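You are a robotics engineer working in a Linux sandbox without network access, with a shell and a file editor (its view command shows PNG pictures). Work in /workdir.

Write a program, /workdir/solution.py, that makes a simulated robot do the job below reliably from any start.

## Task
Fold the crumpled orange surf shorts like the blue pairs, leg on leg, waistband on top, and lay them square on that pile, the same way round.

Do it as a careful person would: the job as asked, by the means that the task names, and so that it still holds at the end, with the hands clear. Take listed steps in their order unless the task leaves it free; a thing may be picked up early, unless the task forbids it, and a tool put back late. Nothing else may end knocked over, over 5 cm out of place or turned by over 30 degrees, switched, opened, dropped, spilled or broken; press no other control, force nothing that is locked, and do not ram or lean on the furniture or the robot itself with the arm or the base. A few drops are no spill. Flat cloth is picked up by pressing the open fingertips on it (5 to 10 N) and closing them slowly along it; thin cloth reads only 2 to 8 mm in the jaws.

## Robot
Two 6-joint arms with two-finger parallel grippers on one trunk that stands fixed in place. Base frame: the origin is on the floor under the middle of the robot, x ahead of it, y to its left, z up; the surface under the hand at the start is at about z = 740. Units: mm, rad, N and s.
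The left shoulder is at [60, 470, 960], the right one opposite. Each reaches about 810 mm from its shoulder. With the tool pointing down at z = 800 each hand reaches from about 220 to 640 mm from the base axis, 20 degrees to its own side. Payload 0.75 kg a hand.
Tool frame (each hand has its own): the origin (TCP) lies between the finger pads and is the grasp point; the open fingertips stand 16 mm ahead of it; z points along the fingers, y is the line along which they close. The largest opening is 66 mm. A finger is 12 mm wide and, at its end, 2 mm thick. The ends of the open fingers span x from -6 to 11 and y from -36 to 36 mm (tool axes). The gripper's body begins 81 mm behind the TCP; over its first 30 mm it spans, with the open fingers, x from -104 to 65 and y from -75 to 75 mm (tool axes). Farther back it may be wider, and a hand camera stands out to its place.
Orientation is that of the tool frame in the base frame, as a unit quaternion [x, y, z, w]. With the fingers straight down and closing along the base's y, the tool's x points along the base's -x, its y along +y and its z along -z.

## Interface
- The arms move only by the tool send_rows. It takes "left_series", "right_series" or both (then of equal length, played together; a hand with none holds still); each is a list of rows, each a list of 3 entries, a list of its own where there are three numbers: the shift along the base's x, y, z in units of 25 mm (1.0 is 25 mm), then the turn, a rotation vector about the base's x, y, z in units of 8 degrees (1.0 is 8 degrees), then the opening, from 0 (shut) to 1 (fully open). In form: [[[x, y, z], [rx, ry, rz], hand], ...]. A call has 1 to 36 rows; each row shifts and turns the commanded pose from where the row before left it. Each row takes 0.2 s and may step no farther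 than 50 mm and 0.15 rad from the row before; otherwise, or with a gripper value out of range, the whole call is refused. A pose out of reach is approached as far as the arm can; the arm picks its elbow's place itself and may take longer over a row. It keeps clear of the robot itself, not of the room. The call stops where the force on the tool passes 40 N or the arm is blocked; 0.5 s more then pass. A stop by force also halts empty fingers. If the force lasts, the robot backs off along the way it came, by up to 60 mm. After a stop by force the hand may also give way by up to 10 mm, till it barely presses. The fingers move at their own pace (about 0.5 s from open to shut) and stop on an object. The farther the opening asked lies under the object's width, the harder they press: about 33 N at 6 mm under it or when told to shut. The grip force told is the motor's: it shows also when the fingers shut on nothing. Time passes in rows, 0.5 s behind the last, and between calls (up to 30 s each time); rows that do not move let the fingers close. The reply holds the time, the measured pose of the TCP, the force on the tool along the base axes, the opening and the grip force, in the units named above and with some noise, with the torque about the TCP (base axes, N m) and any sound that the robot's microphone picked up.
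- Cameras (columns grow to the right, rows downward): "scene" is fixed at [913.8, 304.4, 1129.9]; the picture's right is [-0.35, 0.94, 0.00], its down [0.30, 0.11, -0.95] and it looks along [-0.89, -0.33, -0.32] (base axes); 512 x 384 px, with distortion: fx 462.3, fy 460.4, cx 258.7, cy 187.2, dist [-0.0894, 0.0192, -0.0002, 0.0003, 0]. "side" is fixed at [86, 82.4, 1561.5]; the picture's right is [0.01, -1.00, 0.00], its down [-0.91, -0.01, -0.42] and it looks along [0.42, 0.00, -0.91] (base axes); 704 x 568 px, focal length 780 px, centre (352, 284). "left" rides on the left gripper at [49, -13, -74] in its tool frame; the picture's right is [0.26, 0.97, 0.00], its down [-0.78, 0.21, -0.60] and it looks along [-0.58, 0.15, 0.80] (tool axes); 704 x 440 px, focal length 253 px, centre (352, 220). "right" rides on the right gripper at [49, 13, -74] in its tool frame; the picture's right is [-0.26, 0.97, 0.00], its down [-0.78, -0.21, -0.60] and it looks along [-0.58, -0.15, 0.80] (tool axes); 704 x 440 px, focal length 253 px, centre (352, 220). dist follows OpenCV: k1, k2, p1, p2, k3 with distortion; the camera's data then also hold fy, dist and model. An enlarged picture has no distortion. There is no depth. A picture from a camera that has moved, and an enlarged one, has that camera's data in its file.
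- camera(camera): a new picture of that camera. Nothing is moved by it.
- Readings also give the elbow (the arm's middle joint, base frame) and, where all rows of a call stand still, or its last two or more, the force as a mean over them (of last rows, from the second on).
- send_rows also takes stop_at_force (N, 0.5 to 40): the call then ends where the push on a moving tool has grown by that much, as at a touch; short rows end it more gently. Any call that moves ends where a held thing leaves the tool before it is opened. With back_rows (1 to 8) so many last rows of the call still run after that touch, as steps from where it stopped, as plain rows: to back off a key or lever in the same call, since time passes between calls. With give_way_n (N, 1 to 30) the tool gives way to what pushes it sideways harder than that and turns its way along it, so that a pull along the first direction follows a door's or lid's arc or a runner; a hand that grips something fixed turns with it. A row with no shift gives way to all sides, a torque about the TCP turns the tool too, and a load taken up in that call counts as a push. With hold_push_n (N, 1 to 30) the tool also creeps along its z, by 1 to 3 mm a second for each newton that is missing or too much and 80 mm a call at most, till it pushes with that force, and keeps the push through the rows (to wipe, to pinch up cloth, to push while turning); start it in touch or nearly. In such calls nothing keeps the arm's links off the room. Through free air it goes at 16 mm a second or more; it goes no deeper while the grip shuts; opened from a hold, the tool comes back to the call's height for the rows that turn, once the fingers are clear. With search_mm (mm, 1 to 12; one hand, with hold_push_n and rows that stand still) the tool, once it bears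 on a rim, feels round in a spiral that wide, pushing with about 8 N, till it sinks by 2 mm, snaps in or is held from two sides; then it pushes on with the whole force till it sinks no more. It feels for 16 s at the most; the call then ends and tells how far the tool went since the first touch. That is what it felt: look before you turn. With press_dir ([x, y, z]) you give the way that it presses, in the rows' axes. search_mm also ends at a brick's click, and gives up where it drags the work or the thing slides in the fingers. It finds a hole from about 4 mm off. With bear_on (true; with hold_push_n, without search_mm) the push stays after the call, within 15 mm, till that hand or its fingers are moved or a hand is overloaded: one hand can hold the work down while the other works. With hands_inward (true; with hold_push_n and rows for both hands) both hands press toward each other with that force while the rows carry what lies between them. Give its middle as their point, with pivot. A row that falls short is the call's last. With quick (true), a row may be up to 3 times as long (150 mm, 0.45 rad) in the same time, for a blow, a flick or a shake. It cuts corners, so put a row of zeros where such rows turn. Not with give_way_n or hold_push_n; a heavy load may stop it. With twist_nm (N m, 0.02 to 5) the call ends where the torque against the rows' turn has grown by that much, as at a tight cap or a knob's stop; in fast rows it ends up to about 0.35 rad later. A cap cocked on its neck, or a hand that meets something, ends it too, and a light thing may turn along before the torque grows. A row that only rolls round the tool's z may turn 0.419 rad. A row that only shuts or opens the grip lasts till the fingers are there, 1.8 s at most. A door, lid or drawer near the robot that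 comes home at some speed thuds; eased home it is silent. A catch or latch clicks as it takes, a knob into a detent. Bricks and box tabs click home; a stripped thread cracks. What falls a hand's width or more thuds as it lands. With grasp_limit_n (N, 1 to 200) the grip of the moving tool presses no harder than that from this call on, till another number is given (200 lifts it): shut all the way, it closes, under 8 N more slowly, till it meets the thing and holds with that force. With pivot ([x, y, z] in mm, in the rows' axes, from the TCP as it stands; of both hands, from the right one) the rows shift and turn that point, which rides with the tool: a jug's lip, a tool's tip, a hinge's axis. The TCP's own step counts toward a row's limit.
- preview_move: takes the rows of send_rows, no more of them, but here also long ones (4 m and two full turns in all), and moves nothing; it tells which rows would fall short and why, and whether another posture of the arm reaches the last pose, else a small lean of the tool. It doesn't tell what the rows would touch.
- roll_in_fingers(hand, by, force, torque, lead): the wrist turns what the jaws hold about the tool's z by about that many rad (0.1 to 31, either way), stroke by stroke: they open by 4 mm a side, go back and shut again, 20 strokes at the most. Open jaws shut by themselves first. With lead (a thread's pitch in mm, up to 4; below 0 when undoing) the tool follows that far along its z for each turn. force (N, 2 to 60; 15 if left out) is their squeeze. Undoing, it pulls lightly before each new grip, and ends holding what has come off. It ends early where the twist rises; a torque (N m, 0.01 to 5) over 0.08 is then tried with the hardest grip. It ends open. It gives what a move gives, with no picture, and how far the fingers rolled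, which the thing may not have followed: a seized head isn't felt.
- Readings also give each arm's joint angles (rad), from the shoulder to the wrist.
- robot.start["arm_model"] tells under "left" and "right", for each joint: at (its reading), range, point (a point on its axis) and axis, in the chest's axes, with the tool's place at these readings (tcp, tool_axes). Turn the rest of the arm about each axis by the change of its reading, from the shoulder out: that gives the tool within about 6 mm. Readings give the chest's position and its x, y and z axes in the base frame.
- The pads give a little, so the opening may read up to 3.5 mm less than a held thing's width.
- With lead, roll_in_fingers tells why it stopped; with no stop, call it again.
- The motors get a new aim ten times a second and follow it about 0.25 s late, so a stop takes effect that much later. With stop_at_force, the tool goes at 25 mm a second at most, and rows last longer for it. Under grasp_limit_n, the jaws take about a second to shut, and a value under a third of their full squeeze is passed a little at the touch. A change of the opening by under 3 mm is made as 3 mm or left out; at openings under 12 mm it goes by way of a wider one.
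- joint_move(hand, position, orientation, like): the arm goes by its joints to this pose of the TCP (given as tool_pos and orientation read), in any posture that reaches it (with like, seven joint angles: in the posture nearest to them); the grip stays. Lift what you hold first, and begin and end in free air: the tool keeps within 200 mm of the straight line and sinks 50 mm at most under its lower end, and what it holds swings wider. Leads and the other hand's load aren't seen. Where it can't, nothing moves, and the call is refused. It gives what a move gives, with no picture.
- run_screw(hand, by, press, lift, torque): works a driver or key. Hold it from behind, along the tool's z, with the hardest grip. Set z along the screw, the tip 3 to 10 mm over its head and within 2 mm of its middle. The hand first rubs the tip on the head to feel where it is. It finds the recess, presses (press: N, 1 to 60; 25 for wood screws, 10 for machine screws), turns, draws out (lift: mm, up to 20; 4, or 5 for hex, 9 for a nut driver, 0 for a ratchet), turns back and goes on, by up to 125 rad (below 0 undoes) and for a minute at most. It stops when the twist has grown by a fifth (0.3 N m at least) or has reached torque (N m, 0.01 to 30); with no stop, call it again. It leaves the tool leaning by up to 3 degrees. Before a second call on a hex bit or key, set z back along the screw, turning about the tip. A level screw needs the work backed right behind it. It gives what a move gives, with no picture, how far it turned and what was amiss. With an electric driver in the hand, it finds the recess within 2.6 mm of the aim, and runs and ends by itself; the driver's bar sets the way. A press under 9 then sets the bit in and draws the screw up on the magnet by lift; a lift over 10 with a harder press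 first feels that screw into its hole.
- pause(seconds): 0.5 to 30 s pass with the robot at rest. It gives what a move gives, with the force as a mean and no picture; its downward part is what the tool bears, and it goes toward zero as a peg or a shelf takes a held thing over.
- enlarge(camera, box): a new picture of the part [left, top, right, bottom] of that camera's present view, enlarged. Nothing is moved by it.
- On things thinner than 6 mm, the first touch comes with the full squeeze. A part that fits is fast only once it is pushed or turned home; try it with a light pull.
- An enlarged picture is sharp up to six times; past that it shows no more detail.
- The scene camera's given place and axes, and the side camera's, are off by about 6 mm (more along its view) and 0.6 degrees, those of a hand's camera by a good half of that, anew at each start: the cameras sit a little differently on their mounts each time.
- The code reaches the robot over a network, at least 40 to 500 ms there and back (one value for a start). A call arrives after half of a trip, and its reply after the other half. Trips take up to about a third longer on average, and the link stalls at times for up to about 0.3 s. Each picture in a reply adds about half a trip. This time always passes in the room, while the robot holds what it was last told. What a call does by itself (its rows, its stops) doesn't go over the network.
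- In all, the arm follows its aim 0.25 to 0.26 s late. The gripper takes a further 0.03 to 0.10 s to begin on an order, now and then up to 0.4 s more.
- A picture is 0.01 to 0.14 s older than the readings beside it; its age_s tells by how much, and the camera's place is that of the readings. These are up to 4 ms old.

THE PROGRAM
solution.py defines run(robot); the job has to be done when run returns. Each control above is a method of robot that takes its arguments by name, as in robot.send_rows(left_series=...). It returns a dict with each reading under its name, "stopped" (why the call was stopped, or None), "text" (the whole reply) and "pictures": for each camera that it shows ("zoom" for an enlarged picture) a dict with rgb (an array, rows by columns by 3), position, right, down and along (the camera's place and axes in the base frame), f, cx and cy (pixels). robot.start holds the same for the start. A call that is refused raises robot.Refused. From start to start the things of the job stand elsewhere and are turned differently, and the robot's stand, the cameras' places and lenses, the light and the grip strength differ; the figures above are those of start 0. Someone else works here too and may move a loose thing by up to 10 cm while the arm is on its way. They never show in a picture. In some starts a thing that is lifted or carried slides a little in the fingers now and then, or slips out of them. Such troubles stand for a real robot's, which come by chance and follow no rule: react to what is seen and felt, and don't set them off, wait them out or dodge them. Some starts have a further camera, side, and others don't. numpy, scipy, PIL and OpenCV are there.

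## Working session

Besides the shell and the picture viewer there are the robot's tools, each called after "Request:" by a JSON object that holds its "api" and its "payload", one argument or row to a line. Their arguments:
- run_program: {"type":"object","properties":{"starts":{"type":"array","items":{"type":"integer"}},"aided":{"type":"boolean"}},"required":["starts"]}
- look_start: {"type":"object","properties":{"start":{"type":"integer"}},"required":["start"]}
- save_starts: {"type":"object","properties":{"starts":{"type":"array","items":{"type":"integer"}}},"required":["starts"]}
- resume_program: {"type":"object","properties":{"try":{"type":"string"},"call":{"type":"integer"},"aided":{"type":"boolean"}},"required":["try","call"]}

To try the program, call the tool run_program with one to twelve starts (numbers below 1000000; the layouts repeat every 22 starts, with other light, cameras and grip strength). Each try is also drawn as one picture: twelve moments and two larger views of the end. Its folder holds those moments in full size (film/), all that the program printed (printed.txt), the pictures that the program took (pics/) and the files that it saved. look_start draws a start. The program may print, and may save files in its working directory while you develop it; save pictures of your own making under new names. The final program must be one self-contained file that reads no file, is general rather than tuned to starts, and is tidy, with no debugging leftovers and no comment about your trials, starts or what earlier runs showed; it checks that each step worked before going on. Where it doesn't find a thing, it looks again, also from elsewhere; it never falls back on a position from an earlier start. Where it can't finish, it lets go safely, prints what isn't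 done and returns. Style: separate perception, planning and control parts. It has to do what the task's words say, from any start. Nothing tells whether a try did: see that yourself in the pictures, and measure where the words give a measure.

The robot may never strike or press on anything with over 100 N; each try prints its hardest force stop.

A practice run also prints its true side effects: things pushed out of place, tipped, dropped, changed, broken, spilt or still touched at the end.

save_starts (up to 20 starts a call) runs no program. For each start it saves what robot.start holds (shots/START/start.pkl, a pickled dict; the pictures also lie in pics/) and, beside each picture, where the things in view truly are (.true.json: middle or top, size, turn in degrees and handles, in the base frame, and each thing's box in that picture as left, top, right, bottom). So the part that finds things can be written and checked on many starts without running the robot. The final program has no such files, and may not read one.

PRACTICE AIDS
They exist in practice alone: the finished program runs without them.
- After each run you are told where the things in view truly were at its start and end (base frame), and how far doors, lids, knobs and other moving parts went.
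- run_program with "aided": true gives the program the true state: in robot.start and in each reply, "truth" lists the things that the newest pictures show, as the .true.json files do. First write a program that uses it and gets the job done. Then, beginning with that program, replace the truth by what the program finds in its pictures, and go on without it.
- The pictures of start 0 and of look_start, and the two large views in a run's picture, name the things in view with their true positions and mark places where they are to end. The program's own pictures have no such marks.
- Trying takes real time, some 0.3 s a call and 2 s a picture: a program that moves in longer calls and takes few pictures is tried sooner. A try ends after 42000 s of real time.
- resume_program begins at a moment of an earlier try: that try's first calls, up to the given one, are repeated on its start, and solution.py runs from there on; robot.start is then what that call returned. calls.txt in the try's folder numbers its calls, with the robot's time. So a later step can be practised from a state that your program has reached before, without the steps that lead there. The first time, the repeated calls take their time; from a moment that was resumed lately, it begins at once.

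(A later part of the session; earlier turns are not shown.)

```bash
cd /workdir && ls && cat exp/lib2.py && cat exp/e7.py && cat mk.py
```

```text
dry.py
dry2.py
dry3.py
endv.py
exp
lastside.py
lg.py
mk.py
mont.py
pics
rs.py
runs
seq.py
shots
solution.py
start0
tmp
tools.py
import numpy as np, cv2, time, json, re
from collections import namedtuple
from scipy.spatial.transform import Rotation as Rot
np.set_printoptions(suppress=True,precision=1,linewidth=200)
DOWN=np.diag([-1.,1,-1]); TIP=16; WR=199.7+TIP; TABLE=740
SH={'left':np.array([60,470,960.]),'right':np.array([60,-470,960.])}
L,Rr='left','right'
def rz(d): return Rot.from_euler('z',d,degrees=True).as_matrix()
def hd(d): return np.array([np.cos(np.radians(d)),np.sin(np.radians(d)),0])
def ang(v): return float(np.degrees(np.arctan2(v[1],v[0])))
def wrap(a,c=0): return (a-c+180)%360-180+c
def P(xy,z): return np.array([xy[0],xy[1],z],float)
def U(v): v=np.asarray(v,float); return v/np.linalg.norm(v)
def pose(p,yaw,lean=0,side=0,g=np.nan):
    """fingertip place, yaw, lean away from the shoulder, lean across, opening"""
    return np.array([*p,yaw,lean,side,g],float)
def tiltm(h,q):
    b=ang(q[:3]-SH[h]); return Rot.from_rotvec(np.radians(q[4]*hd(b-90)+q[5]*hd(b))).as_matrix()
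def rot(h,q): return tiltm(h,q)@rz(q[3])@DOWN
def stretch(h,p,lean,side):
    """how far the arm is stretched (605 is its end), shoulder stop included"""
    d=p-SH[h]; t=np.radians(np.hypot(lean,side)); k=np.radians(1)*np.sinc(t/np.pi)*WR
    r=np.hypot(np.hypot(d[0],d[1])-k*lean,k*side); z=d[2]+WR*np.cos(t)
    return np.maximum(np.hypot(r,z),np.where(z<60,np.hypot(r-302.3,z-46.8)+296,0))
def wrist(h,q): return stretch(h,q[:3],q[4],q[5])
def within(h,q,reach=580):
    if wrist(h,q)<=reach: return q
    q=q.copy(); l=np.arange(q[4],125,.25); w=stretch(h,q[:3],l,q[5])
    q[4]=l[np.argmax(w<=max(reach,w.min()+2))]; return q
def level(h,p,yaw,reach=584,turn=True,least=0):
    """closing axis level; the yaw gives way where the reach asks for it"""
    b=ang(np.asarray(p)-SH[h]); k=wrap(2*(yaw-b))/2
    for dy in np.linspace(0,k,12):
        y=yaw-dy; c,s=np.cos(np.radians(y-b)),np.sin(np.radians(y-b)); sg=1 if c>0 else -1
        for lean in range(least,53,2):
            q=pose(p,y,sg*lean*c,sg*lean*s)
            if wrist(h,q)<=reach: return q
    return q
def joints(h,p,R):
    w=np.asarray(p)-199.7*R[:,2]-SH[h]; psi=np.arctan2(w[1],w[0]); r=np.hypot(w[0],w[1]); d=min(np.linalg.norm(w),605.8)
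    el=np.arctan2(w[2],r)-np.arccos((d*d+300**2-305.9**2)/(2*d*300))
    f=np.array([np.cos(psi)*np.cos(el),np.sin(psi)*np.cos(el),np.sin(el)]); y=np.array([-np.sin(psi),np.cos(psi),0]); u=np.cross(f,y)
    z=R[:,2]; q5=np.arccos(np.clip(f@z,-1,1)); q4=np.arctan2(z@y,-z@u)
    if abs(q4)>2.6: q4-=np.pi*np.sign(q4); q5=-q5
    a=np.cos(q4)*y+np.sin(q4)*u
    q6=np.arctan2(-np.cross(a,R[:,1])@z,a@R[:,1])
    return np.linalg.norm(w),np.degrees([q4,q5,q6])
class Bot:
    def __init__(s,robot):
        s.r=robot; s.last=robot.start; s.q={}; s.f=open('log.jsonl','w'); s.tr=None; s.blue=None; s.quiet=True
        for h in SH: s.sync(h,1.0 if s.last[h+'_opening']>30 else 0.0)
        s.log('start',s.last)
    def sync(s,h,g):
        R=Rot.from_quat(s.last[h+'_orientation']).as_matrix(); z=R[:,2]; p=np.array(s.last[h+'_tool_pos'])+TIP*z
        b=ang(p-SH[h]); t=np.degrees(np.arccos(np.clip(-z[2],-1,1)))*hd(ang(z)); q=pose(p,0,t@hd(b),t@hd(b+90),g)
        q[3]=wrap(ang(-(tiltm(h,q).T@R)[:,0]),b); s.q[h]=q
    def tip(s,h): return np.array(s.last[h+'_tool_pos'])+TIP*Rot.from_quat(s.last[h+'_orientation']).as_matrix()[:,2]
    def log(s,tag,r):
        t=[x for x in r.get('truth',[]) if x['name'].startswith('orange')]
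        if t: s.tr=t[0]
        t=[x for x in r.get('truth',[]) if 'blue' in x['name'] and x['centre'][2]>758]
        if t: s.blue=t[0]
        d={k:v for k,v in r.items() if k not in('pictures','text','arm_model')}; d['tag']=tag; d['wall']=time.time(); d['aim']=dict(s.q)
        s.f.write(json.dumps(d,default=lambda o:o.tolist())+'\n'); s.f.flush()
    def cam(s,*cs):
        for c in cs: r=s.r.camera(camera=c); s.log('cam '+c,r)
        return r['pictures'][c]
    def plan(s,segs,reach,m=1):
        hands=sorted({h for _,T in segs for h in T}) or [L]; cur={h:s.q[h] for h in hands}; out=[]
        for k,(n,T) in enumerate(segs):
            end={h:np.where(np.isnan(T[h]),cur[h],T[h]) if h in T else cur[h] for h in hands}
            end={h:within(h,q,reach) if h in T else q for h,q in end.items()}
            rr={h:max(reach,wrist(h,cur[h])+.01) for h in hands}
            n=max(n,*[int(np.ceil(np.linalg.norm(end[h][:3]-cur[h][:3])/48/m)) for h in hands],*[int(np.ceil(abs(end[h][3]-cur[h][3])/8.3/m)) for h in hands])
            while True:
                st=[cur]+[{h:within(h,cur[h]+(end[h]-cur[h])*i/n,rr[h]) for h in hands} for i in range(1,n+1)]
                w=max(max(np.linalg.norm(a)/49.5,np.linalg.norm(c)/.149) for i in range(n) for h in hands for a,c in [s.step(h,st[i][h],st[i+1][h])])
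                if w<=m: break
                n=max(n+1,int(n*w/m))
            out+=[(k,x) for x in st[1:]]; cur=st[-1]
        return out
    def step(s,h,a,b):
        A,B=rot(h,a),rot(h,b); return b[:3]-a[:3]-TIP*(B[:,2]-A[:,2]),Rot.from_matrix(B@A.T).as_rotvec()
    def path(s,segs,tag='',tries=2,reach=585,**kw):
        steps=s.plan(segs,reach,2 if kw.get('quick') else 1); hands=list(steps[0][1])
        for h in hands:
            J=[joints(h,st[h][:3]-TIP*rot(h,st[h])[:,2],rot(h,st[h])) for _,st in steps]; q=np.array([j[1] for j in J]); w=max(wrist(h,st[h]) for _,st in steps)
            if w>598 or np.abs(np.diff(q[:,0],prepend=q[0,0])).max()>(45 if kw.get('quick') else 25) or q[:,1].max()>120 or np.abs(q[:,2]).max()>168: print('  PLAN',tag,h,'reach %.0f'%w,'q4',q[:,0].min().round(),q[:,0].max().round(),'q5',q[:,1].min().round(),q[:,1].max().round(),'q6',q[:,2].min().round(),q[:,2].max().round())
        for k in range(0,len(steps),36):
            rows={h:[] for h in hands}
            for _,st in steps[k:k+36]:
                for h in hands:
                    a,c=s.step(h,s.q[h],st[h]); rows[h].append([(a/25).tolist(),(np.degrees(c)/8).tolist(),float(np.clip(st[h][6],0,1))]); s.q[h]=st[h]
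            t0=s.last['time']
            s.last=s.r.send_rows(**{h+'_series':v for h,v in rows.items()},**kw); s.log(tag,s.last)
            odd=[f'{a}: {b}' for a,b in s.last.items() if a.startswith('stopped in') or 'out of reach' in a]
            if odd or not s.quiet: print(f"!{tag} t={s.last['time']}",*[o[:5]+o[o.find('('):][:60] for o in odd],end='; ')
            if odd or s.last['stopped']:
                m=re.search(r'row (\d+)',' '.join(odd)+str(s.last['stopped'])); i=min(k+int(m.group(1))-1,len(steps)-1) if m else k
                for h in hands: s.sync(h,steps[i][1][h][6])
                j=steps[i][0]; benign='left the tool' in str(s.last['stopped'])
                if not benign: j+=1
                if tries and j<len(segs) and (benign or not s.last['stopped']): return s.path(segs[j:],tag+'+',tries-1,reach,**kw)
                return False
        return True
    def pinch(s,T,tag='pinch',z=732,above=845,shut=4,op=1,look=False):
        """T: hand -> (xy, yaw[, z])"""
        Q={h:level(h,P(t[0],t[2] if len(t)>2 else z),t[1]) for h,t in T.items()}
        at=lambda dz,g=op:{h:np.r_[q[:2],q[2]+dz,q[3:6],g] for h,q in Q.items()}
        up={h:np.r_[q[:3]+[0,0,40]-rot(h,q)[:,2]*(above-q[2]-40),q[3:6],op] for h,q in Q.items()}
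        a=[(1,up),(2,at(40))]
        if look: s.path(a,tag+'0',reach=594); s.cam(*T); a=[]
        s.path(a+[(2,at(12)),(2,at(0))]+[(1,at(2*(i%2==0),op*(1-(i+1)/shut))) for i in range(shut)]+[(1,at(2*(shut%2==0),0)),(1,at(6,0))],tag,reach=594)
        print(tag,s.last['time'],[s.last[h+'_opening'] for h in T],end='; ')
    def rel(s,h,d,g=np.nan): return np.r_[s.q[h][:3]+d,s.q[h][3:6],g]
    def release(s,hands,tag='rel',then=None,op=.5):
        up=lambda dz:{h:s.rel(h,[0,0,dz]-rot(h,s.q[h])[:,2]*dz*.5,op) for h in hands}
        s.path([(1,up(2)),(2,up(8)),(2,up(60))]+([(1,then)] if then else []),tag,reach=594)
def heap_frame(t):
    a=np.array(t['own_corners'])[:,:2].tolist()+[t['neck'][:2]]
    b=[[492,92],[467,214],[479,158],[531,136],[446,265]]
    a=np.array(a)@[1,1j]; b=np.array(b)@[1,1j]
    r=((a-a.mean())*np.conj(b-b.mean())).sum(); r/=abs(r)
    def f(x,y):
        z=(x+1j*y-b.mean())*r+a.mean(); return np.array([z.real,z.imag])
    return f,np.degrees(np.angle(r))
def T2(b):
    c=np.array(b.tr['own_corners'],float); return c[0],c[1],c[2],c[3],np.array(b.tr['neck'],float)
def two(mid,phi,d,yl,yr,tilt=0,ml=0,mr=0):
    """hands d apart on heading phi (right->left); yaws are given for phi=90"""
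    v=hd(phi)*np.cos(np.radians(tilt))+[0,0,np.sin(np.radians(tilt))]; m=np.array(mid,float)
    return {L:pose(m+v*d/2,yl+phi-90,ml),Rr:pose(m-v*d/2,yr+phi-90,mr)}
def aimed(h,p,t,yaw):
    d=np.array(t,float)-p; b=ang(np.array(p)-SH[h]); v=np.degrees(np.arctan2(np.hypot(*d[:2]),-d[2]))*hd(ang(d)); return pose(p,yaw,v@hd(b),v@hd(b+90),1)
LOOKL=aimed(L,[320,400,1200],[365,150,740],-8)
def proj(p,X):
    d=X-np.array(p['position']); z=d@np.array(p['along']); return np.stack([p['cx']+p['f']*(d@np.array(p['right']))/z,p['cy']+p['f']*(d@np.array(p['down']))/z],-1)
GX,GY=np.meshgrid(np.arange(200,900,2.),np.arange(-400,600,2.),indexing='ij')
def cloth(pic,edge):
    uv=proj(pic,np.stack([GX,GY,GX*0+748],-1)).astype(np.float32)
    im=cv2.GaussianBlur(cv2.remap(np.asarray(pic['rgb']),uv[...,0]-.5,uv[...,1]-.5,cv2.INTER_LINEAR),(3,3),0).astype(float)
    m=(im[...,1]<.56*im[...,0])&(im[...,0]>50)&(GX>edge+8)
    m=cv2.morphologyEx(m.astype(np.uint8),cv2.MORPH_OPEN,np.ones((3,3),np.uint8))
    n,lab,st,_=cv2.connectedComponentsWithStats(m); m=lab==1+np.argmax(st[1:,4]); return GX[m],GY[m]
def grab(b,G,cam=False,n=4,tag='shut',go=True):
    def at(dz,s=0,back=0):
        o={}
        for h,g in G.items():
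            q=g['q'].copy(); op=g.get('op',1)*(1-s); q[6]=op
            q[2]+=dz; q[:2]+=np.array(g.get('shift',[0,0]))[:2]*s; q[:3]-=rot(h,q)[:,0]*back+(rot(h,q)[:,2]+[0,0,1])*max(dz-35,0); o[h]=q
        return o
    if go: b.path([(1,{h:np.r_[q[:2],900,q[3:6],1] for h,q in at(90,0,25).items()})]+[(1,at(90,0,25))]*cam,'go',quick=True,reach=596)
    if cam: b.cam(*G); b.path([(2,at(38))],'hover',reach=596); b.cam(*G)
    b.path([(2,at(38))]*(not cam)+[(2,at(12)),(2,at(0))]+[(1,at(2*(i%2==0),(i+1)/n)) for i in range(n)]+[(1,at(2*(n%2==0),1)),(1,at(6,1))],tag,reach=599)
    print(tag,b.last['time'],[b.last[h+'_opening'] for h in G],end='; ')
def up(b,dz=110): return (4,{h:b.rel(h,[0,0,dz]) for h in SH})
def pairing(b):
    c=np.array(b.tr['own_corners']); print('dO %.0f dW %.0f'%(np.linalg.norm(c[0]-c[1]),np.linalg.norm((c[2]-c[3])[:2])),end='; ')
def r1(b,f,a,edge,ym):
    G={L:dict(q=level(L,P(f(440,254),742),a-12,590)),Rr:dict(q=level(Rr,P(f(308,88),732),a+15,590))}
    grab(b,G,cam=True); t=lambda x,z:two([edge+x,ym,z],90,398,-10,85)
    b.path([up(b),(1,t(320,1160)),(3,t(410,1090)),(3,t(375,990)),(7,t(135,815)),(4,t(62,756))],'lay'); print([b.last[h+'_opening'] for h in SH],end='; ')
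    b.release([L,Rr],op=.6); b.path([(1,{L:LOOKL,Rr:pose([330,-330,980],60,g=1)})],'look',quick=True); b.cam(L); return b.cam('side')
def cross(b,pic,edge,tech):
    x,y=cloth(pic,edge); x0=np.percentile(x,2); top=y[(x>x0+50)&(x<x0+140)].max()-3; k=top-258; s=x[np.abs(y-k)<4]; C=np.array([s.min(),k,0]); H=np.array([s.max(),k,0]); print('fold',C[:2],H[:2],end='; ')
    def hip(tech):
        q=level(Rr,P(H-[22,0,0],730),92,590); d=hd(q[3]-90); q[:2]=(H-d*22)[:2]; return dict(q=q,shift=d*[0,-24,18][tech])
    grab(b,{L:dict(q=level(L,P(C+[12,0,0],730),90),op=.7),Rr:hip(tech)},cam=True)
    if b.last['right_opening']<5:
        g=hip((tech+1)%3); b.path([(2,{Rr:b.rel(Rr,[0,0,4],.7)}),(2,{Rr:b.rel(Rr,[0,0,40],1)})],'open',reach=596); g['q'][2]-=6; grab(b,{Rr:g},go=False,tag='again')
    return H[0]-C[0]
def place(b,width,mode):
    d=width-42; yr=b.q[Rr][3]-90; m=(b.q[L][:3]+b.q[Rr][:3])/2; c=np.array(b.blue['centre'])+[-139+10,158-16,0]
    r=np.linalg.norm((c-SH[L])[:2]); c[:2]=SH[L][:2]+(c-SH[L])[:2]*min(1,766/r)
    prof=[(340,1075),(290,1025),(150,900),(35,815),(0,798)]
    th=next(t for t in range(0,40) if all(wrist(L,within(L,pose(P(c+hd(t)*s,z),0),594))<=596 for s,z in prof)); print('th',th,'c',c[:2],end='; ')
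    psi=[[0]*5,[th]*5,[th,th*.9,th*.5,th*.15,0],[-8,-8,-8,-4,0]][mode]
    at=lambda i,p:two(P(c+hd(th)*prof[i][0]-hd(p+90)*d/2,prof[i][1]),p+90,d,0,yr,mr=10)
    b.path([(5,two(P(m,890),180,d,0,yr)),(4,two(P(m+[10,-10,0],1065),172,d,0,yr)),(8,at(0,psi[0])),(3,{})],'carry',reach=596); b.cam('scene','side'); print([b.last[h+'_opening'] for h in SH],end='; ')
    b.path([(3,at(1,psi[1])),(5,at(2,psi[2])),(5,at(3,psi[3])),(2,at(4,psi[4]))]+[(4,at(4,0))]*(psi[4]!=0),'lay',reach=598)
    b.path([(2,{Rr:b.rel(Rr,[0,-8,-12]),L:b.rel(L,[0,0,0],.35)}),(2,{L:b.rel(L,[-15,50,25],.35),Rr:b.rel(Rr,[0,-12,-6],.5)}),(2,{L:b.rel(L,[-20,130,80],.35),Rr:b.rel(Rr,[0,-25,60],.5)})],'rel',reach=598)
    b.path([(1,{L:pose([330,200,1000],0,20,g=1),Rr:aimed(Rr,[300,b.blue['centre'][1],1200],np.array(b.blue['centre'])-[95,0,0],0)}),(1,{})],'look',quick=True); b.cam('side','scene',Rr)
    print('END',b.last['time'])
def run(robot):
    b=Bot(robot); f,a=heap_frame(b.tr); k=variant(robot); print('variant',k,end='; ')
    if b.blue is None: b.cam('scene')
    b.blue=b.blue or {'centre':[436,-410,764]}; edge=b.blue['centre'][0]-181
    pic=r1(b,f,a,edge,max(20,b.blue['centre'][1]+158+228)); pairing(b)
    place(b,cross(b,pic,edge,k%3),k%4)
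"""mk.py lib exp starts... : concatenates and adds the start -> variant table"""
import sys,pickle
src=''.join(open(f).read()+'\n' for f in sys.argv[1].split(','))
keys=[pickle.load(open(f'shots/{i}/start.pkl','rb')) for i in sys.argv[2:]]
src+=f"KEYS={[k['left_tool_pos']+k['right_tool_pos'] for k in keys]}\ndef variant(robot): return int(np.argmin(np.linalg.norm(np.array(KEYS)-(robot.start['left_tool_pos']+robot.start['right_tool_pos']),axis=1)))\n"
open('solution.py','w').write(src)
```

```bash
cd /workdir && cat tools.py rs.py endv.py lg.py dry3.py; ls runs 2>/dev/null | head -100; ls tries 2>/dev/null | head
```

```text
import numpy as np, cv2, json, glob, pickle
from mont import mont
np.set_printoptions(suppress=True,precision=1,linewidth=200)
def load(f):
    p=json.load(open(f[:-4]+'.json'))
    p={k:(np.array(v,float) if isinstance(v,list) else v) for k,v in p.items()}
    p['rgb']=cv2.imread(f)[:,:,::-1].copy(); return p
def proj(p,P):
    d=np.asarray(P,float)-p['position']; z=d@p['along']; z=np.where(z>1,z,np.nan); x=d@p['right']/z; y=d@p['down']/z
    if 'dist' in p:
        k=p['dist']; r=x*x+y*y; s=1+k[0]*r+k[1]*r*r; x,y=x*s,y*s
    return np.stack([p['cx']+p['f']*x,p['cy']+p.get('fy',p['f'])*y],-1)
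def rect(p,z=742,x=(150,950),y=(-750,750),s=1.0,grid=True):
    X,Y=np.meshgrid(np.arange(x[1],x[0],-s),np.arange(y[1],y[0],-s),indexing='ij')
    uv=np.nan_to_num(proj(p,np.stack([X,Y,np.full_like(X,z)],-1)),nan=-10).astype(np.float32)
    im=cv2.remap(p['rgb'],uv[...,0]-.5,uv[...,1]-.5,cv2.INTER_CUBIC)[:,:,::-1].copy()
    if grid: im=drawgrid(im,x,y,s)
    return im
def drawgrid(im,x,y,s):
    for gx in range(int(np.ceil(x[0]/100))*100,x[1],100):
        for gy in range(int(np.ceil(y[0]/100))*100,y[1],100):
            cv2.drawMarker(im,(int((y[1]-gy)/s),int((x[1]-gx)/s)),(255,255,255),cv2.MARKER_CROSS,5)
        cv2.putText(im,str(gx),(2,int((x[1]-gx)/s)+4),0,.4,(255,255,0),1)
    for gy in range(int(np.ceil(y[0]/100))*100,y[1],100): cv2.putText(im,str(gy),(int((y[1]-gy)/s)-12,im.shape[0]-4),0,.4,(255,255,0),1)
    return im
def ray(p,u,v):
    d=p['along']+p['right']*(u-p['cx'])/p['f']+p['down']*(v-p['cy'])/p.get('fy',p['f']); return d/np.linalg.norm(d)
def tri(*obs):
    A=np.zeros((3,3));b=np.zeros(3)
    for p,u,v in obs:
        d=ray(p,u,v); M=np.eye(3)-np.outer(d,d); A+=M; b+=M@p['position']
    x=np.linalg.solve(A,b); return x,[round(float(np.linalg.norm(np.cross(x-p['position'],ray(p,u,v)))),1) for p,u,v in obs]
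"""rs.py RUN cols start[:i,j]... : rectified side pictures with the true corners"""
import sys
from tools import *
run=sys.argv[1]; cols=int(sys.argv[2]); ims=[];labs=[]
x,y,sc=(180,720),(-330,480),1.7
for a in sys.argv[3:]:
    s,*sel=a.split(':'); R=f'runs/{run}_start{s}'; F=sorted(glob.glob(R+'/pics/*side.png'))[1:]
    T=[d for d in map(json.loads,open(R+'/log.jsonl')) if d['tag']=='cam side']
    for i in ([int(k) for k in sel[0].split(',')] if sel else range(len(F))):
        if i>=len(F): continue
        im=rect(load(F[i]),748,x,y,sc)
        for t in T[i].get('truth',[]):
            if t['name'].startswith('orange'):
                for nm,p in zip(['O0','O1','W2','W3','N'],t['own_corners']+[t['neck']]):
                    u=(int((y[1]-p[1])/sc),int((x[1]-p[0])/sc)); cv2.circle(im,u,3,(255,255,0),1); cv2.putText(im,nm,(u[0]+4,u[1]),0,.35,(255,255,0),1)
        ims.append(im); labs.append(s+' '+F[i][-12:-9])
mont(ims,'tmp/m1.png',cols,ims[0].shape[1],labs)
"""endv.py RUN starts: last right-hand picture, rectified on the pile, and last scene picture"""
import sys
from tools import *
ims=[];labs=[]
for s in sys.argv[2:]:
    R=f'runs/{sys.argv[1]}_start{s}'
    f=sorted(glob.glob(R+'/pics/*right.png'))[-1]; ims.append(rect(load(f),780,(220,680),(-640,-40),1.27)); labs.append(s)
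    f=sorted(glob.glob(R+'/film/*.png'))[-1]; ims.append(cv2.resize(cv2.imread(f)[:,53:-53],ims[-1].shape[1::-1])); labs.append(s)
mont(ims,'tmp/a2.png',4,ims[0].shape[1],labs)
"""lg.py RUN start [from]: readings and true corners, call by call"""
import sys,json,numpy as np
from scipy.spatial.transform import Rotation as Rot
np.set_printoptions(suppress=True,precision=0,linewidth=250)
def tip(d,h): return np.array(d[h+'_tool_pos'])+16*Rot.from_quat(d[h+'_orientation']).as_matrix()[:,2]
I=lambda v:' '.join('%.0f'%x for x in v)
last=None
for i,l in enumerate(open(f'runs/{sys.argv[1]}_start{sys.argv[2]}/log.jsonl')):
    d=json.loads(l)
    if i<int((sys.argv+[0])[3]) or i>int((sys.argv+[999,999])[4] if len(sys.argv)>4 else 999): continue
    s=f"{i} {d['tag']} {d.get('time','')}"
    if 'left_tool_pos' in d:
        for h in('left','right'): s+=f" | {h[0]} {I(tip(d,h))} aim {I(d['aim'][h][:6])} o{d[h+'_opening']} F {I(d[h+'_force'])}"
    t=[x for x in d.get('truth',[]) if x['name'].startswith('orange')]
    if t and t!=last and d['tag'].startswith('cam'): last=t; t=t[0]; s+=' || '+', '.join(n+' '+I(p) for n,p in zip(['O0','O1','W2','W3','N'],t['own_corners']+[t['neck']]))+' top %.0f'%t['top_z']+' box '+', '.join(I(p) for p in t['corners'])
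    elif d['tag'].startswith('cam'): continue
    print(s)
src=open('dry.py').read()
src=src.replace("for i in sys.argv[1:]:","""
from tools import load
_c=m.cloth
def cl(pic,edge):
    x,y=_c(load('/workdir/runs/010_start17/pics/014_side.png'),255); return x-28+edge-255,y-75
m.cloth=cl
for i in sys.argv[1:]:""")
exec(src)
002_start1
004_start0
005_start0
006_start0
006_start16
006_start21
006_start7
007_start0
007_start11
007_start12
007_start13
007_start14
007_start15
007_start16
007_start17
007_start19
007_start21
007_start3
007_start7
008_start0
008_start11
008_start12
008_start13
008_start14
008_start15
008_start16
008_start17
008_start19
008_start21
008_start3
008_start7
009_start0
009_start11
009_start12
009_start13
009_start14
009_start15
009_start16
009_start17
009_start19
009_start21
009_start3
009_start7
010_start0
010_start11
010_start12
010_start13
010_start14
010_start15
010_start16
010_start17
010_start19
010_start21
010_start3
010_start7
011_start0
011_start11
011_start12
011_start13
011_start14
011_start15
011_start16
011_start17
011_start19
011_start21
011_start3
011_start7
```

```bash
cd /workdir && ls runs/011_start7 runs/011_start7/pics runs/011_start7/film; cat runs/011_start7/calls.txt; cat runs/011_start7/printed.txt; cat dry.py; cat mont.py; cat shots/0/pics/*scene*.true.json | head -c 5000
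```

```text
runs/011_start7:
calls.txt
film
film.png
log.jsonl
pics
printed.txt
solution.py

runs/011_start7/film:
00_0s.png
01_6s.png
02_14s.png
03_14s.png
04_21s.png
05_26s.png
06_32s.png
07_33s.png
08_39s.png
09_39s.png
10_41s.png
11_42s.png

runs/011_start7/pics:
000_left.json
000_left.png
000_right.json
000_right.png
000_scene.json
000_scene.png
000_side.json
000_side.png
002_left.json
002_left.png
003_right.json
003_right.png
005_left.json
005_left.png
006_right.json
006_right.png
013_left.json
013_left.png
014_side.json
014_side.png
017_left.json
017_left.png
018_right.json
018_right.png
020_left.json
020_left.png
021_right.json
021_right.png
026_scene.json
026_scene.png
027_side.json
027_side.png
032_side.json
032_side.png
033_scene.json
033_scene.png
034_right.json
034_right.png
1 1.3 s send_rows
2 1.5 s camera
3 1.9 s camera
4 3.1 s send_rows
5 3.3 s camera
6 3.6 s camera
7 6.5 s send_rows
8 13.6 s send_rows
9 15.3 s send_rows
10 17.1 s send_rows
11 17.3 s camera
12 17.6 s camera
13 20.6 s send_rows
14 20.7 s camera
15 21.1 s camera
16 22.3 s send_rows
17 22.5 s camera
18 22.8 s camera
19 26.2 s send_rows
20 32.4 s send_rows
21 32.5 s camera
22 32.9 s camera
23 36.7 s send_rows
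24 38.9 s send_rows
25 40.8 s send_rows
26 41.0 s camera
27 41.3 s camera
28 41.6 s camera
variant 4; shut 6.5 [7.3, 4.4]; [4.0, 4.1]; dO 31 dW 8; fold [286. -17.] [554. -17.]; shut 26.2 [8.2, 6.9]; th 26 c [ 303.1 -256.4]; [3.3, 4.4]; END 40.8
"""dry run of solution.py against a kinematic stub: checks reach and row limits"""
import sys,pickle,json,numpy as np,os,importlib.util
from scipy.spatial.transform import Rotation as Rot
class Stub:
    class Refused(Exception): pass
    def __init__(s,i):
        s.start=pickle.load(open(f'/workdir/shots/{i}/start.pkl','rb')); s.start['truth']=[t for c in ('side','scene','right') for t in json.load(open(f'/workdir/shots/{i}/pics/000_{c}.true.json'))['things']]; s.s=dict(s.start); s.s.pop('arm_model')
    def send_rows(s,**k):
        s.s=dict(s.s); n=0
        for h in('left','right'):
            for r in k.get(h+'_series',[]):
                m=3 if k.get('quick') else 1
                assert np.linalg.norm(r[0])*25<=50*m and np.radians(np.linalg.norm(r[1])*8)<=.15*m and 0<=r[2]<=1
                s.s[h+'_tool_pos']=(np.array(s.s[h+'_tool_pos'])+np.array(r[0])*25).tolist()
                s.s[h+'_orientation']=(Rot.from_rotvec(np.radians(r[1])*8)*Rot.from_quat(s.s[h+'_orientation'])).as_quat().tolist()
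                s.s[h+'_opening']=max(5,r[2]*66)
                if s.s[h+'_tool_pos'][2]<735: print('  LOW',h,s.s[h+'_tool_pos'])
            n=max(n,len(k.get(h+'_series',[])))
        s.s['time']=round(s.s['time']+n*.2+.7,1); return s.s
    def camera(s,camera): s.s['time']+=.3; return s.s
    def enlarge(s,camera,box): return dict(s.s,pictures={'zoom':s.s['pictures'][camera]})
sp=importlib.util.spec_from_file_location('sol','/workdir/solution.py'); m=importlib.util.module_from_spec(sp); sp.loader.exec_module(m)
os.chdir('/workdir/tmp')
for i in sys.argv[1:]:
    print('== start',i); m.run(Stub(int(i)))
import sys,cv2,numpy as np
def mont(files,out,cols=4,w=480,labels=None):
    ims=[]
    for i,f in enumerate(files):
        im=cv2.imread(f) if isinstance(f,str) else f
        if im is None: im=np.zeros((100,100,3),np.uint8)
        im=cv2.resize(im,(w,int(im.shape[0]*w/im.shape[1])),interpolation=cv2.INTER_AREA)
        lab=labels[i] if labels else (f if isinstance(f,str) else str(i))
        cv2.putText(im,str(lab)[-40:],(4,14),0,0.45,(0,0,0),3);cv2.putText(im,str(lab)[-40:],(4,14),0,0.45,(255,255,255),1)
        ims.append(im)
    h=max(i.shape[0] for i in ims)
    rows=(len(ims)+cols-1)//cols
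    o=np.zeros((rows*h,cols*w,3),np.uint8)
    for i,im in enumerate(ims): o[i//cols*h:i//cols*h+im.shape[0],i%cols*w:i%cols*w+w]=im
    cv2.imwrite(out,o)
if __name__=='__main__':
    mont(sys.argv[4:],sys.argv[1],int(sys.argv[2]),int(sys.argv[3]))
{"time_s": 0.0, "things": [{"name": "orange surf shorts", "centre": [443.0, 123.0, 767.0], "corners": [[292.0, 80.0, 754.0], [572.0, -22.0, 745.0], [604.0, 78.0, 742.0], [423.0, 272.0, 760.0]], "top_z": 825.0, "own_corners": [[492.0, 92.0, 741.0], [467.0, 214.0, 741.0], [479.0, 158.0, 753.0], [531.0, 136.0, 741.0]], "lies_open": 0.24, "neck": [446.0, 265.0, 773.0], "box": [94, 269, 377, 390]}, {"name": "folded blue shorts", "centre": [436.0, -410.0, 764.0], "size": [317.0, 278.0, 16.0], "yaw": -89.0, "tilt": 0, "foot_top_z": [756.0, 772.0], "box": [-10, 219, 90, 308]}, {"name": "folded blue shorts", "centre": [428.0, -413.0, 748.0], "size": [317.0, 278.0, 16.0], "yaw": -91.0, "tilt": 0, "foot_top_z": [737.0, 758.0], "box": [-10, 245, 92, 320]}]}
```

View /workdir/start0/pics/000_side.png

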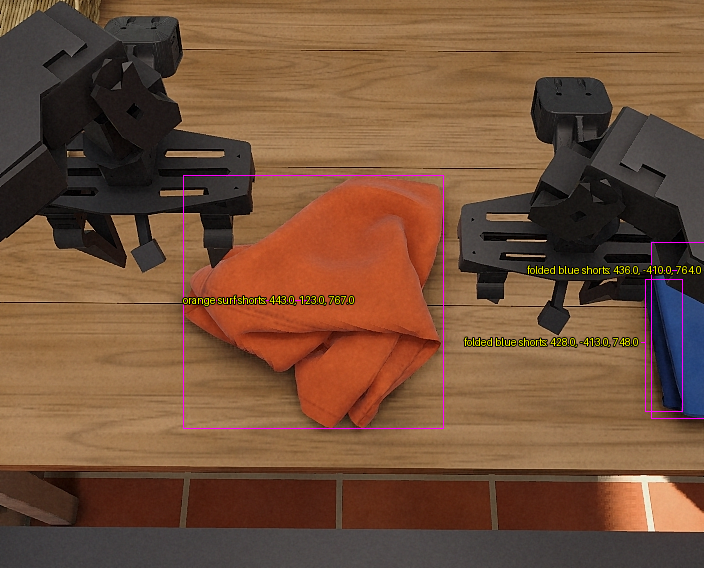

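View /workdir/runs/011_start7/film.png

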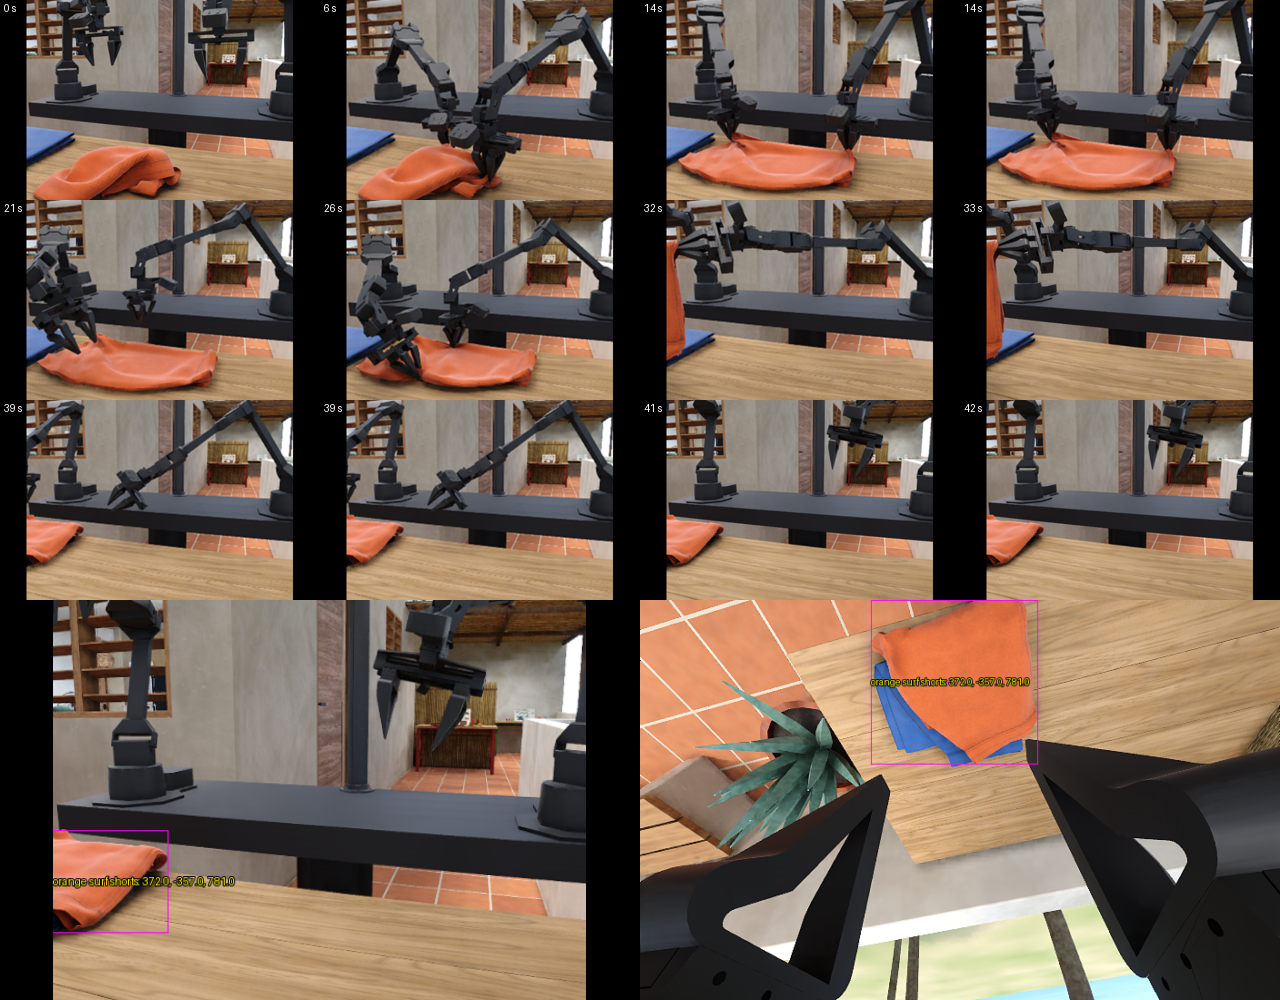

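```bash
cd /workdir && python lg.py 011 7 0 | cut -c1-420; python rs.py 011 3 7 3 15 0; python endv.py 011 7 3 15 0
```

```text
0 start 0.0 | l 394 248 987 aim 394 248 987 -0 -1 -0 o66.0 F 0 0 1 | r 332 -119 1010 aim 332 -119 1010 0 -1 -0 o66.0 F -1 -1 1
1 go 1.3 | l 512 150 836 aim 514 143 832 -14 0 0 o66.0 F 2 -1 2 | r 380 -12 828 aim 376 -7 822 13 0 0 o66.0 F 1 1 2
2 cam left  || O0 536 -14 741, O1 515 108 741, W2 525 51 753, W3 576 28 741, N 496 160 773 top 825 box 336 -29 742, 612 -131 745, 648 -32 742, 461 167 768
4 hover 3.1 | l 488 155 776 aim 489 149 780 -14 0 0 o66.0 F 5 -4 -0 | r 355 -17 775 aim 352 -12 770 13 0 0 o66.0 F 1 1 1
5 cam left  || O0 536 -14 741, O1 515 108 741, W2 524 53 754, W3 576 27 742, N 489 162 762 top 804 box 336 -29 742, 614 -126 748, 648 -25 744, 467 168 753
6 cam right  || O0 536 -14 741, O1 515 108 741, W2 524 53 754, W3 576 27 742, N 489 163 762 top 804 box 336 -29 742, 614 -126 748, 648 -24 744, 466 168 752
7 shut 6.5 | l 490 146 753 aim 489 149 748 -14 0 0 o7.3 F -2 -0 7 | r 353 -15 741 aim 352 -12 738 13 0 0 o4.4 F 0 -0 5
8 lay 13.6 | l 317 220 760 aim 317 219 756 -10 0 0 o4.0 F 3 -3 -1 | r 316 -181 758 aim 317 -179 756 85 0 0 o4.1 F 3 4 -2
9 rel 15.3 | l 312 225 840 aim 317 219 846 -10 0 0 o40.0 F 0 1 -3 | r 312 -184 840 aim 317 -179 846 85 0 0 o39.0 F 0 -0 -2
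10 look 17.1 | l 324 396 1196 aim 320 400 1200 -8 12 -26 o65.9 F -3 0 -3 | r 328 -330 978 aim 330 -330 980 60 0 0 o66.0 F 0 -1 -2
11 cam left  || O0 512 -217 749, O1 500 -190 741, W2 477 235 744, W3 470 238 776, N 309 236 760 top 787 box 306 237 751, 302 -199 758, 518 -222 759, 477 235 744
13 go 20.6 | l 301 10 826 aim 298 8 820 90 0 0 o45.9 F 1 -2 2 | r 531 -32 826 aim 532 -30 824 92 24 27 o66.0 F 0 1 1
16 hover 22.3 | l 298 -9 768 aim 298 -17 768 90 0 0 o45.9 F -3 8 1 | r 528 -26 762 aim 532 -20 767 92 24 27 o66.0 F -7 -6 3
19 shut 26.2 | l 309 -15 745 aim 298 -17 736 90 0 0 o8.2 F 2 -1 9 | r 509 -17 741 aim 508 -19 736 92 24 27 o6.9 F 5 4 6
20 carry 32.4 | l 605 -114 1057 aim 609 -107 1075 0 86 0 o3.3 F -7 10 -2 | r 607 -326 1072 aim 609 -333 1075 2 17 0 o4.4 F -10 -0 -6
21 cam scene  || O0 534 -381 957, O1 581 -371 919, W2 629 -274 812, W3 692 -257 834, N 635 -102 842 top 1103 box 575 -120 1050, 540 -394 954, 655 -325 994, 661 -109 841
22 cam side  || O0 532 -379 957, O1 579 -370 919, W2 619 -274 813, W3 683 -258 831, N 623 -103 841 top 1103 box 537 -392 954, 652 -325 994, 649 -110 839, 575 -120 1050
23 lay 36.7 | l 296 -257 795 aim 303 -256 798 0 53 0 o3.3 F -2 2 2 | r 304 -474 805 aim 303 -482 798 2 10 0 o4.6 F 4 6 -1
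24 rel 38.9 | l 284 -124 860 aim 283 -126 878 0 53 0 o23.1 F 1 -7 -2 | r 296 -503 860 aim 303 -507 858 2 10 0 o33.2 F 0 1 -3
25 look 40.8 | l 329 200 998 aim 330 200 1000 0 20 0 o66.0 F 3 -3 0 | r 300 -408 1201 aim 300 -410 1200 0 5 -1 o66.0 F -3 -1 -5
26 cam side  || O0 362 -453 774, O1 440 -468 777, W2 542 -375 774, W3 549 -382 808, N 509 -220 755 top 816 box 259 -252 766, 269 -520 780, 552 -382 799, 509 -220 755
```

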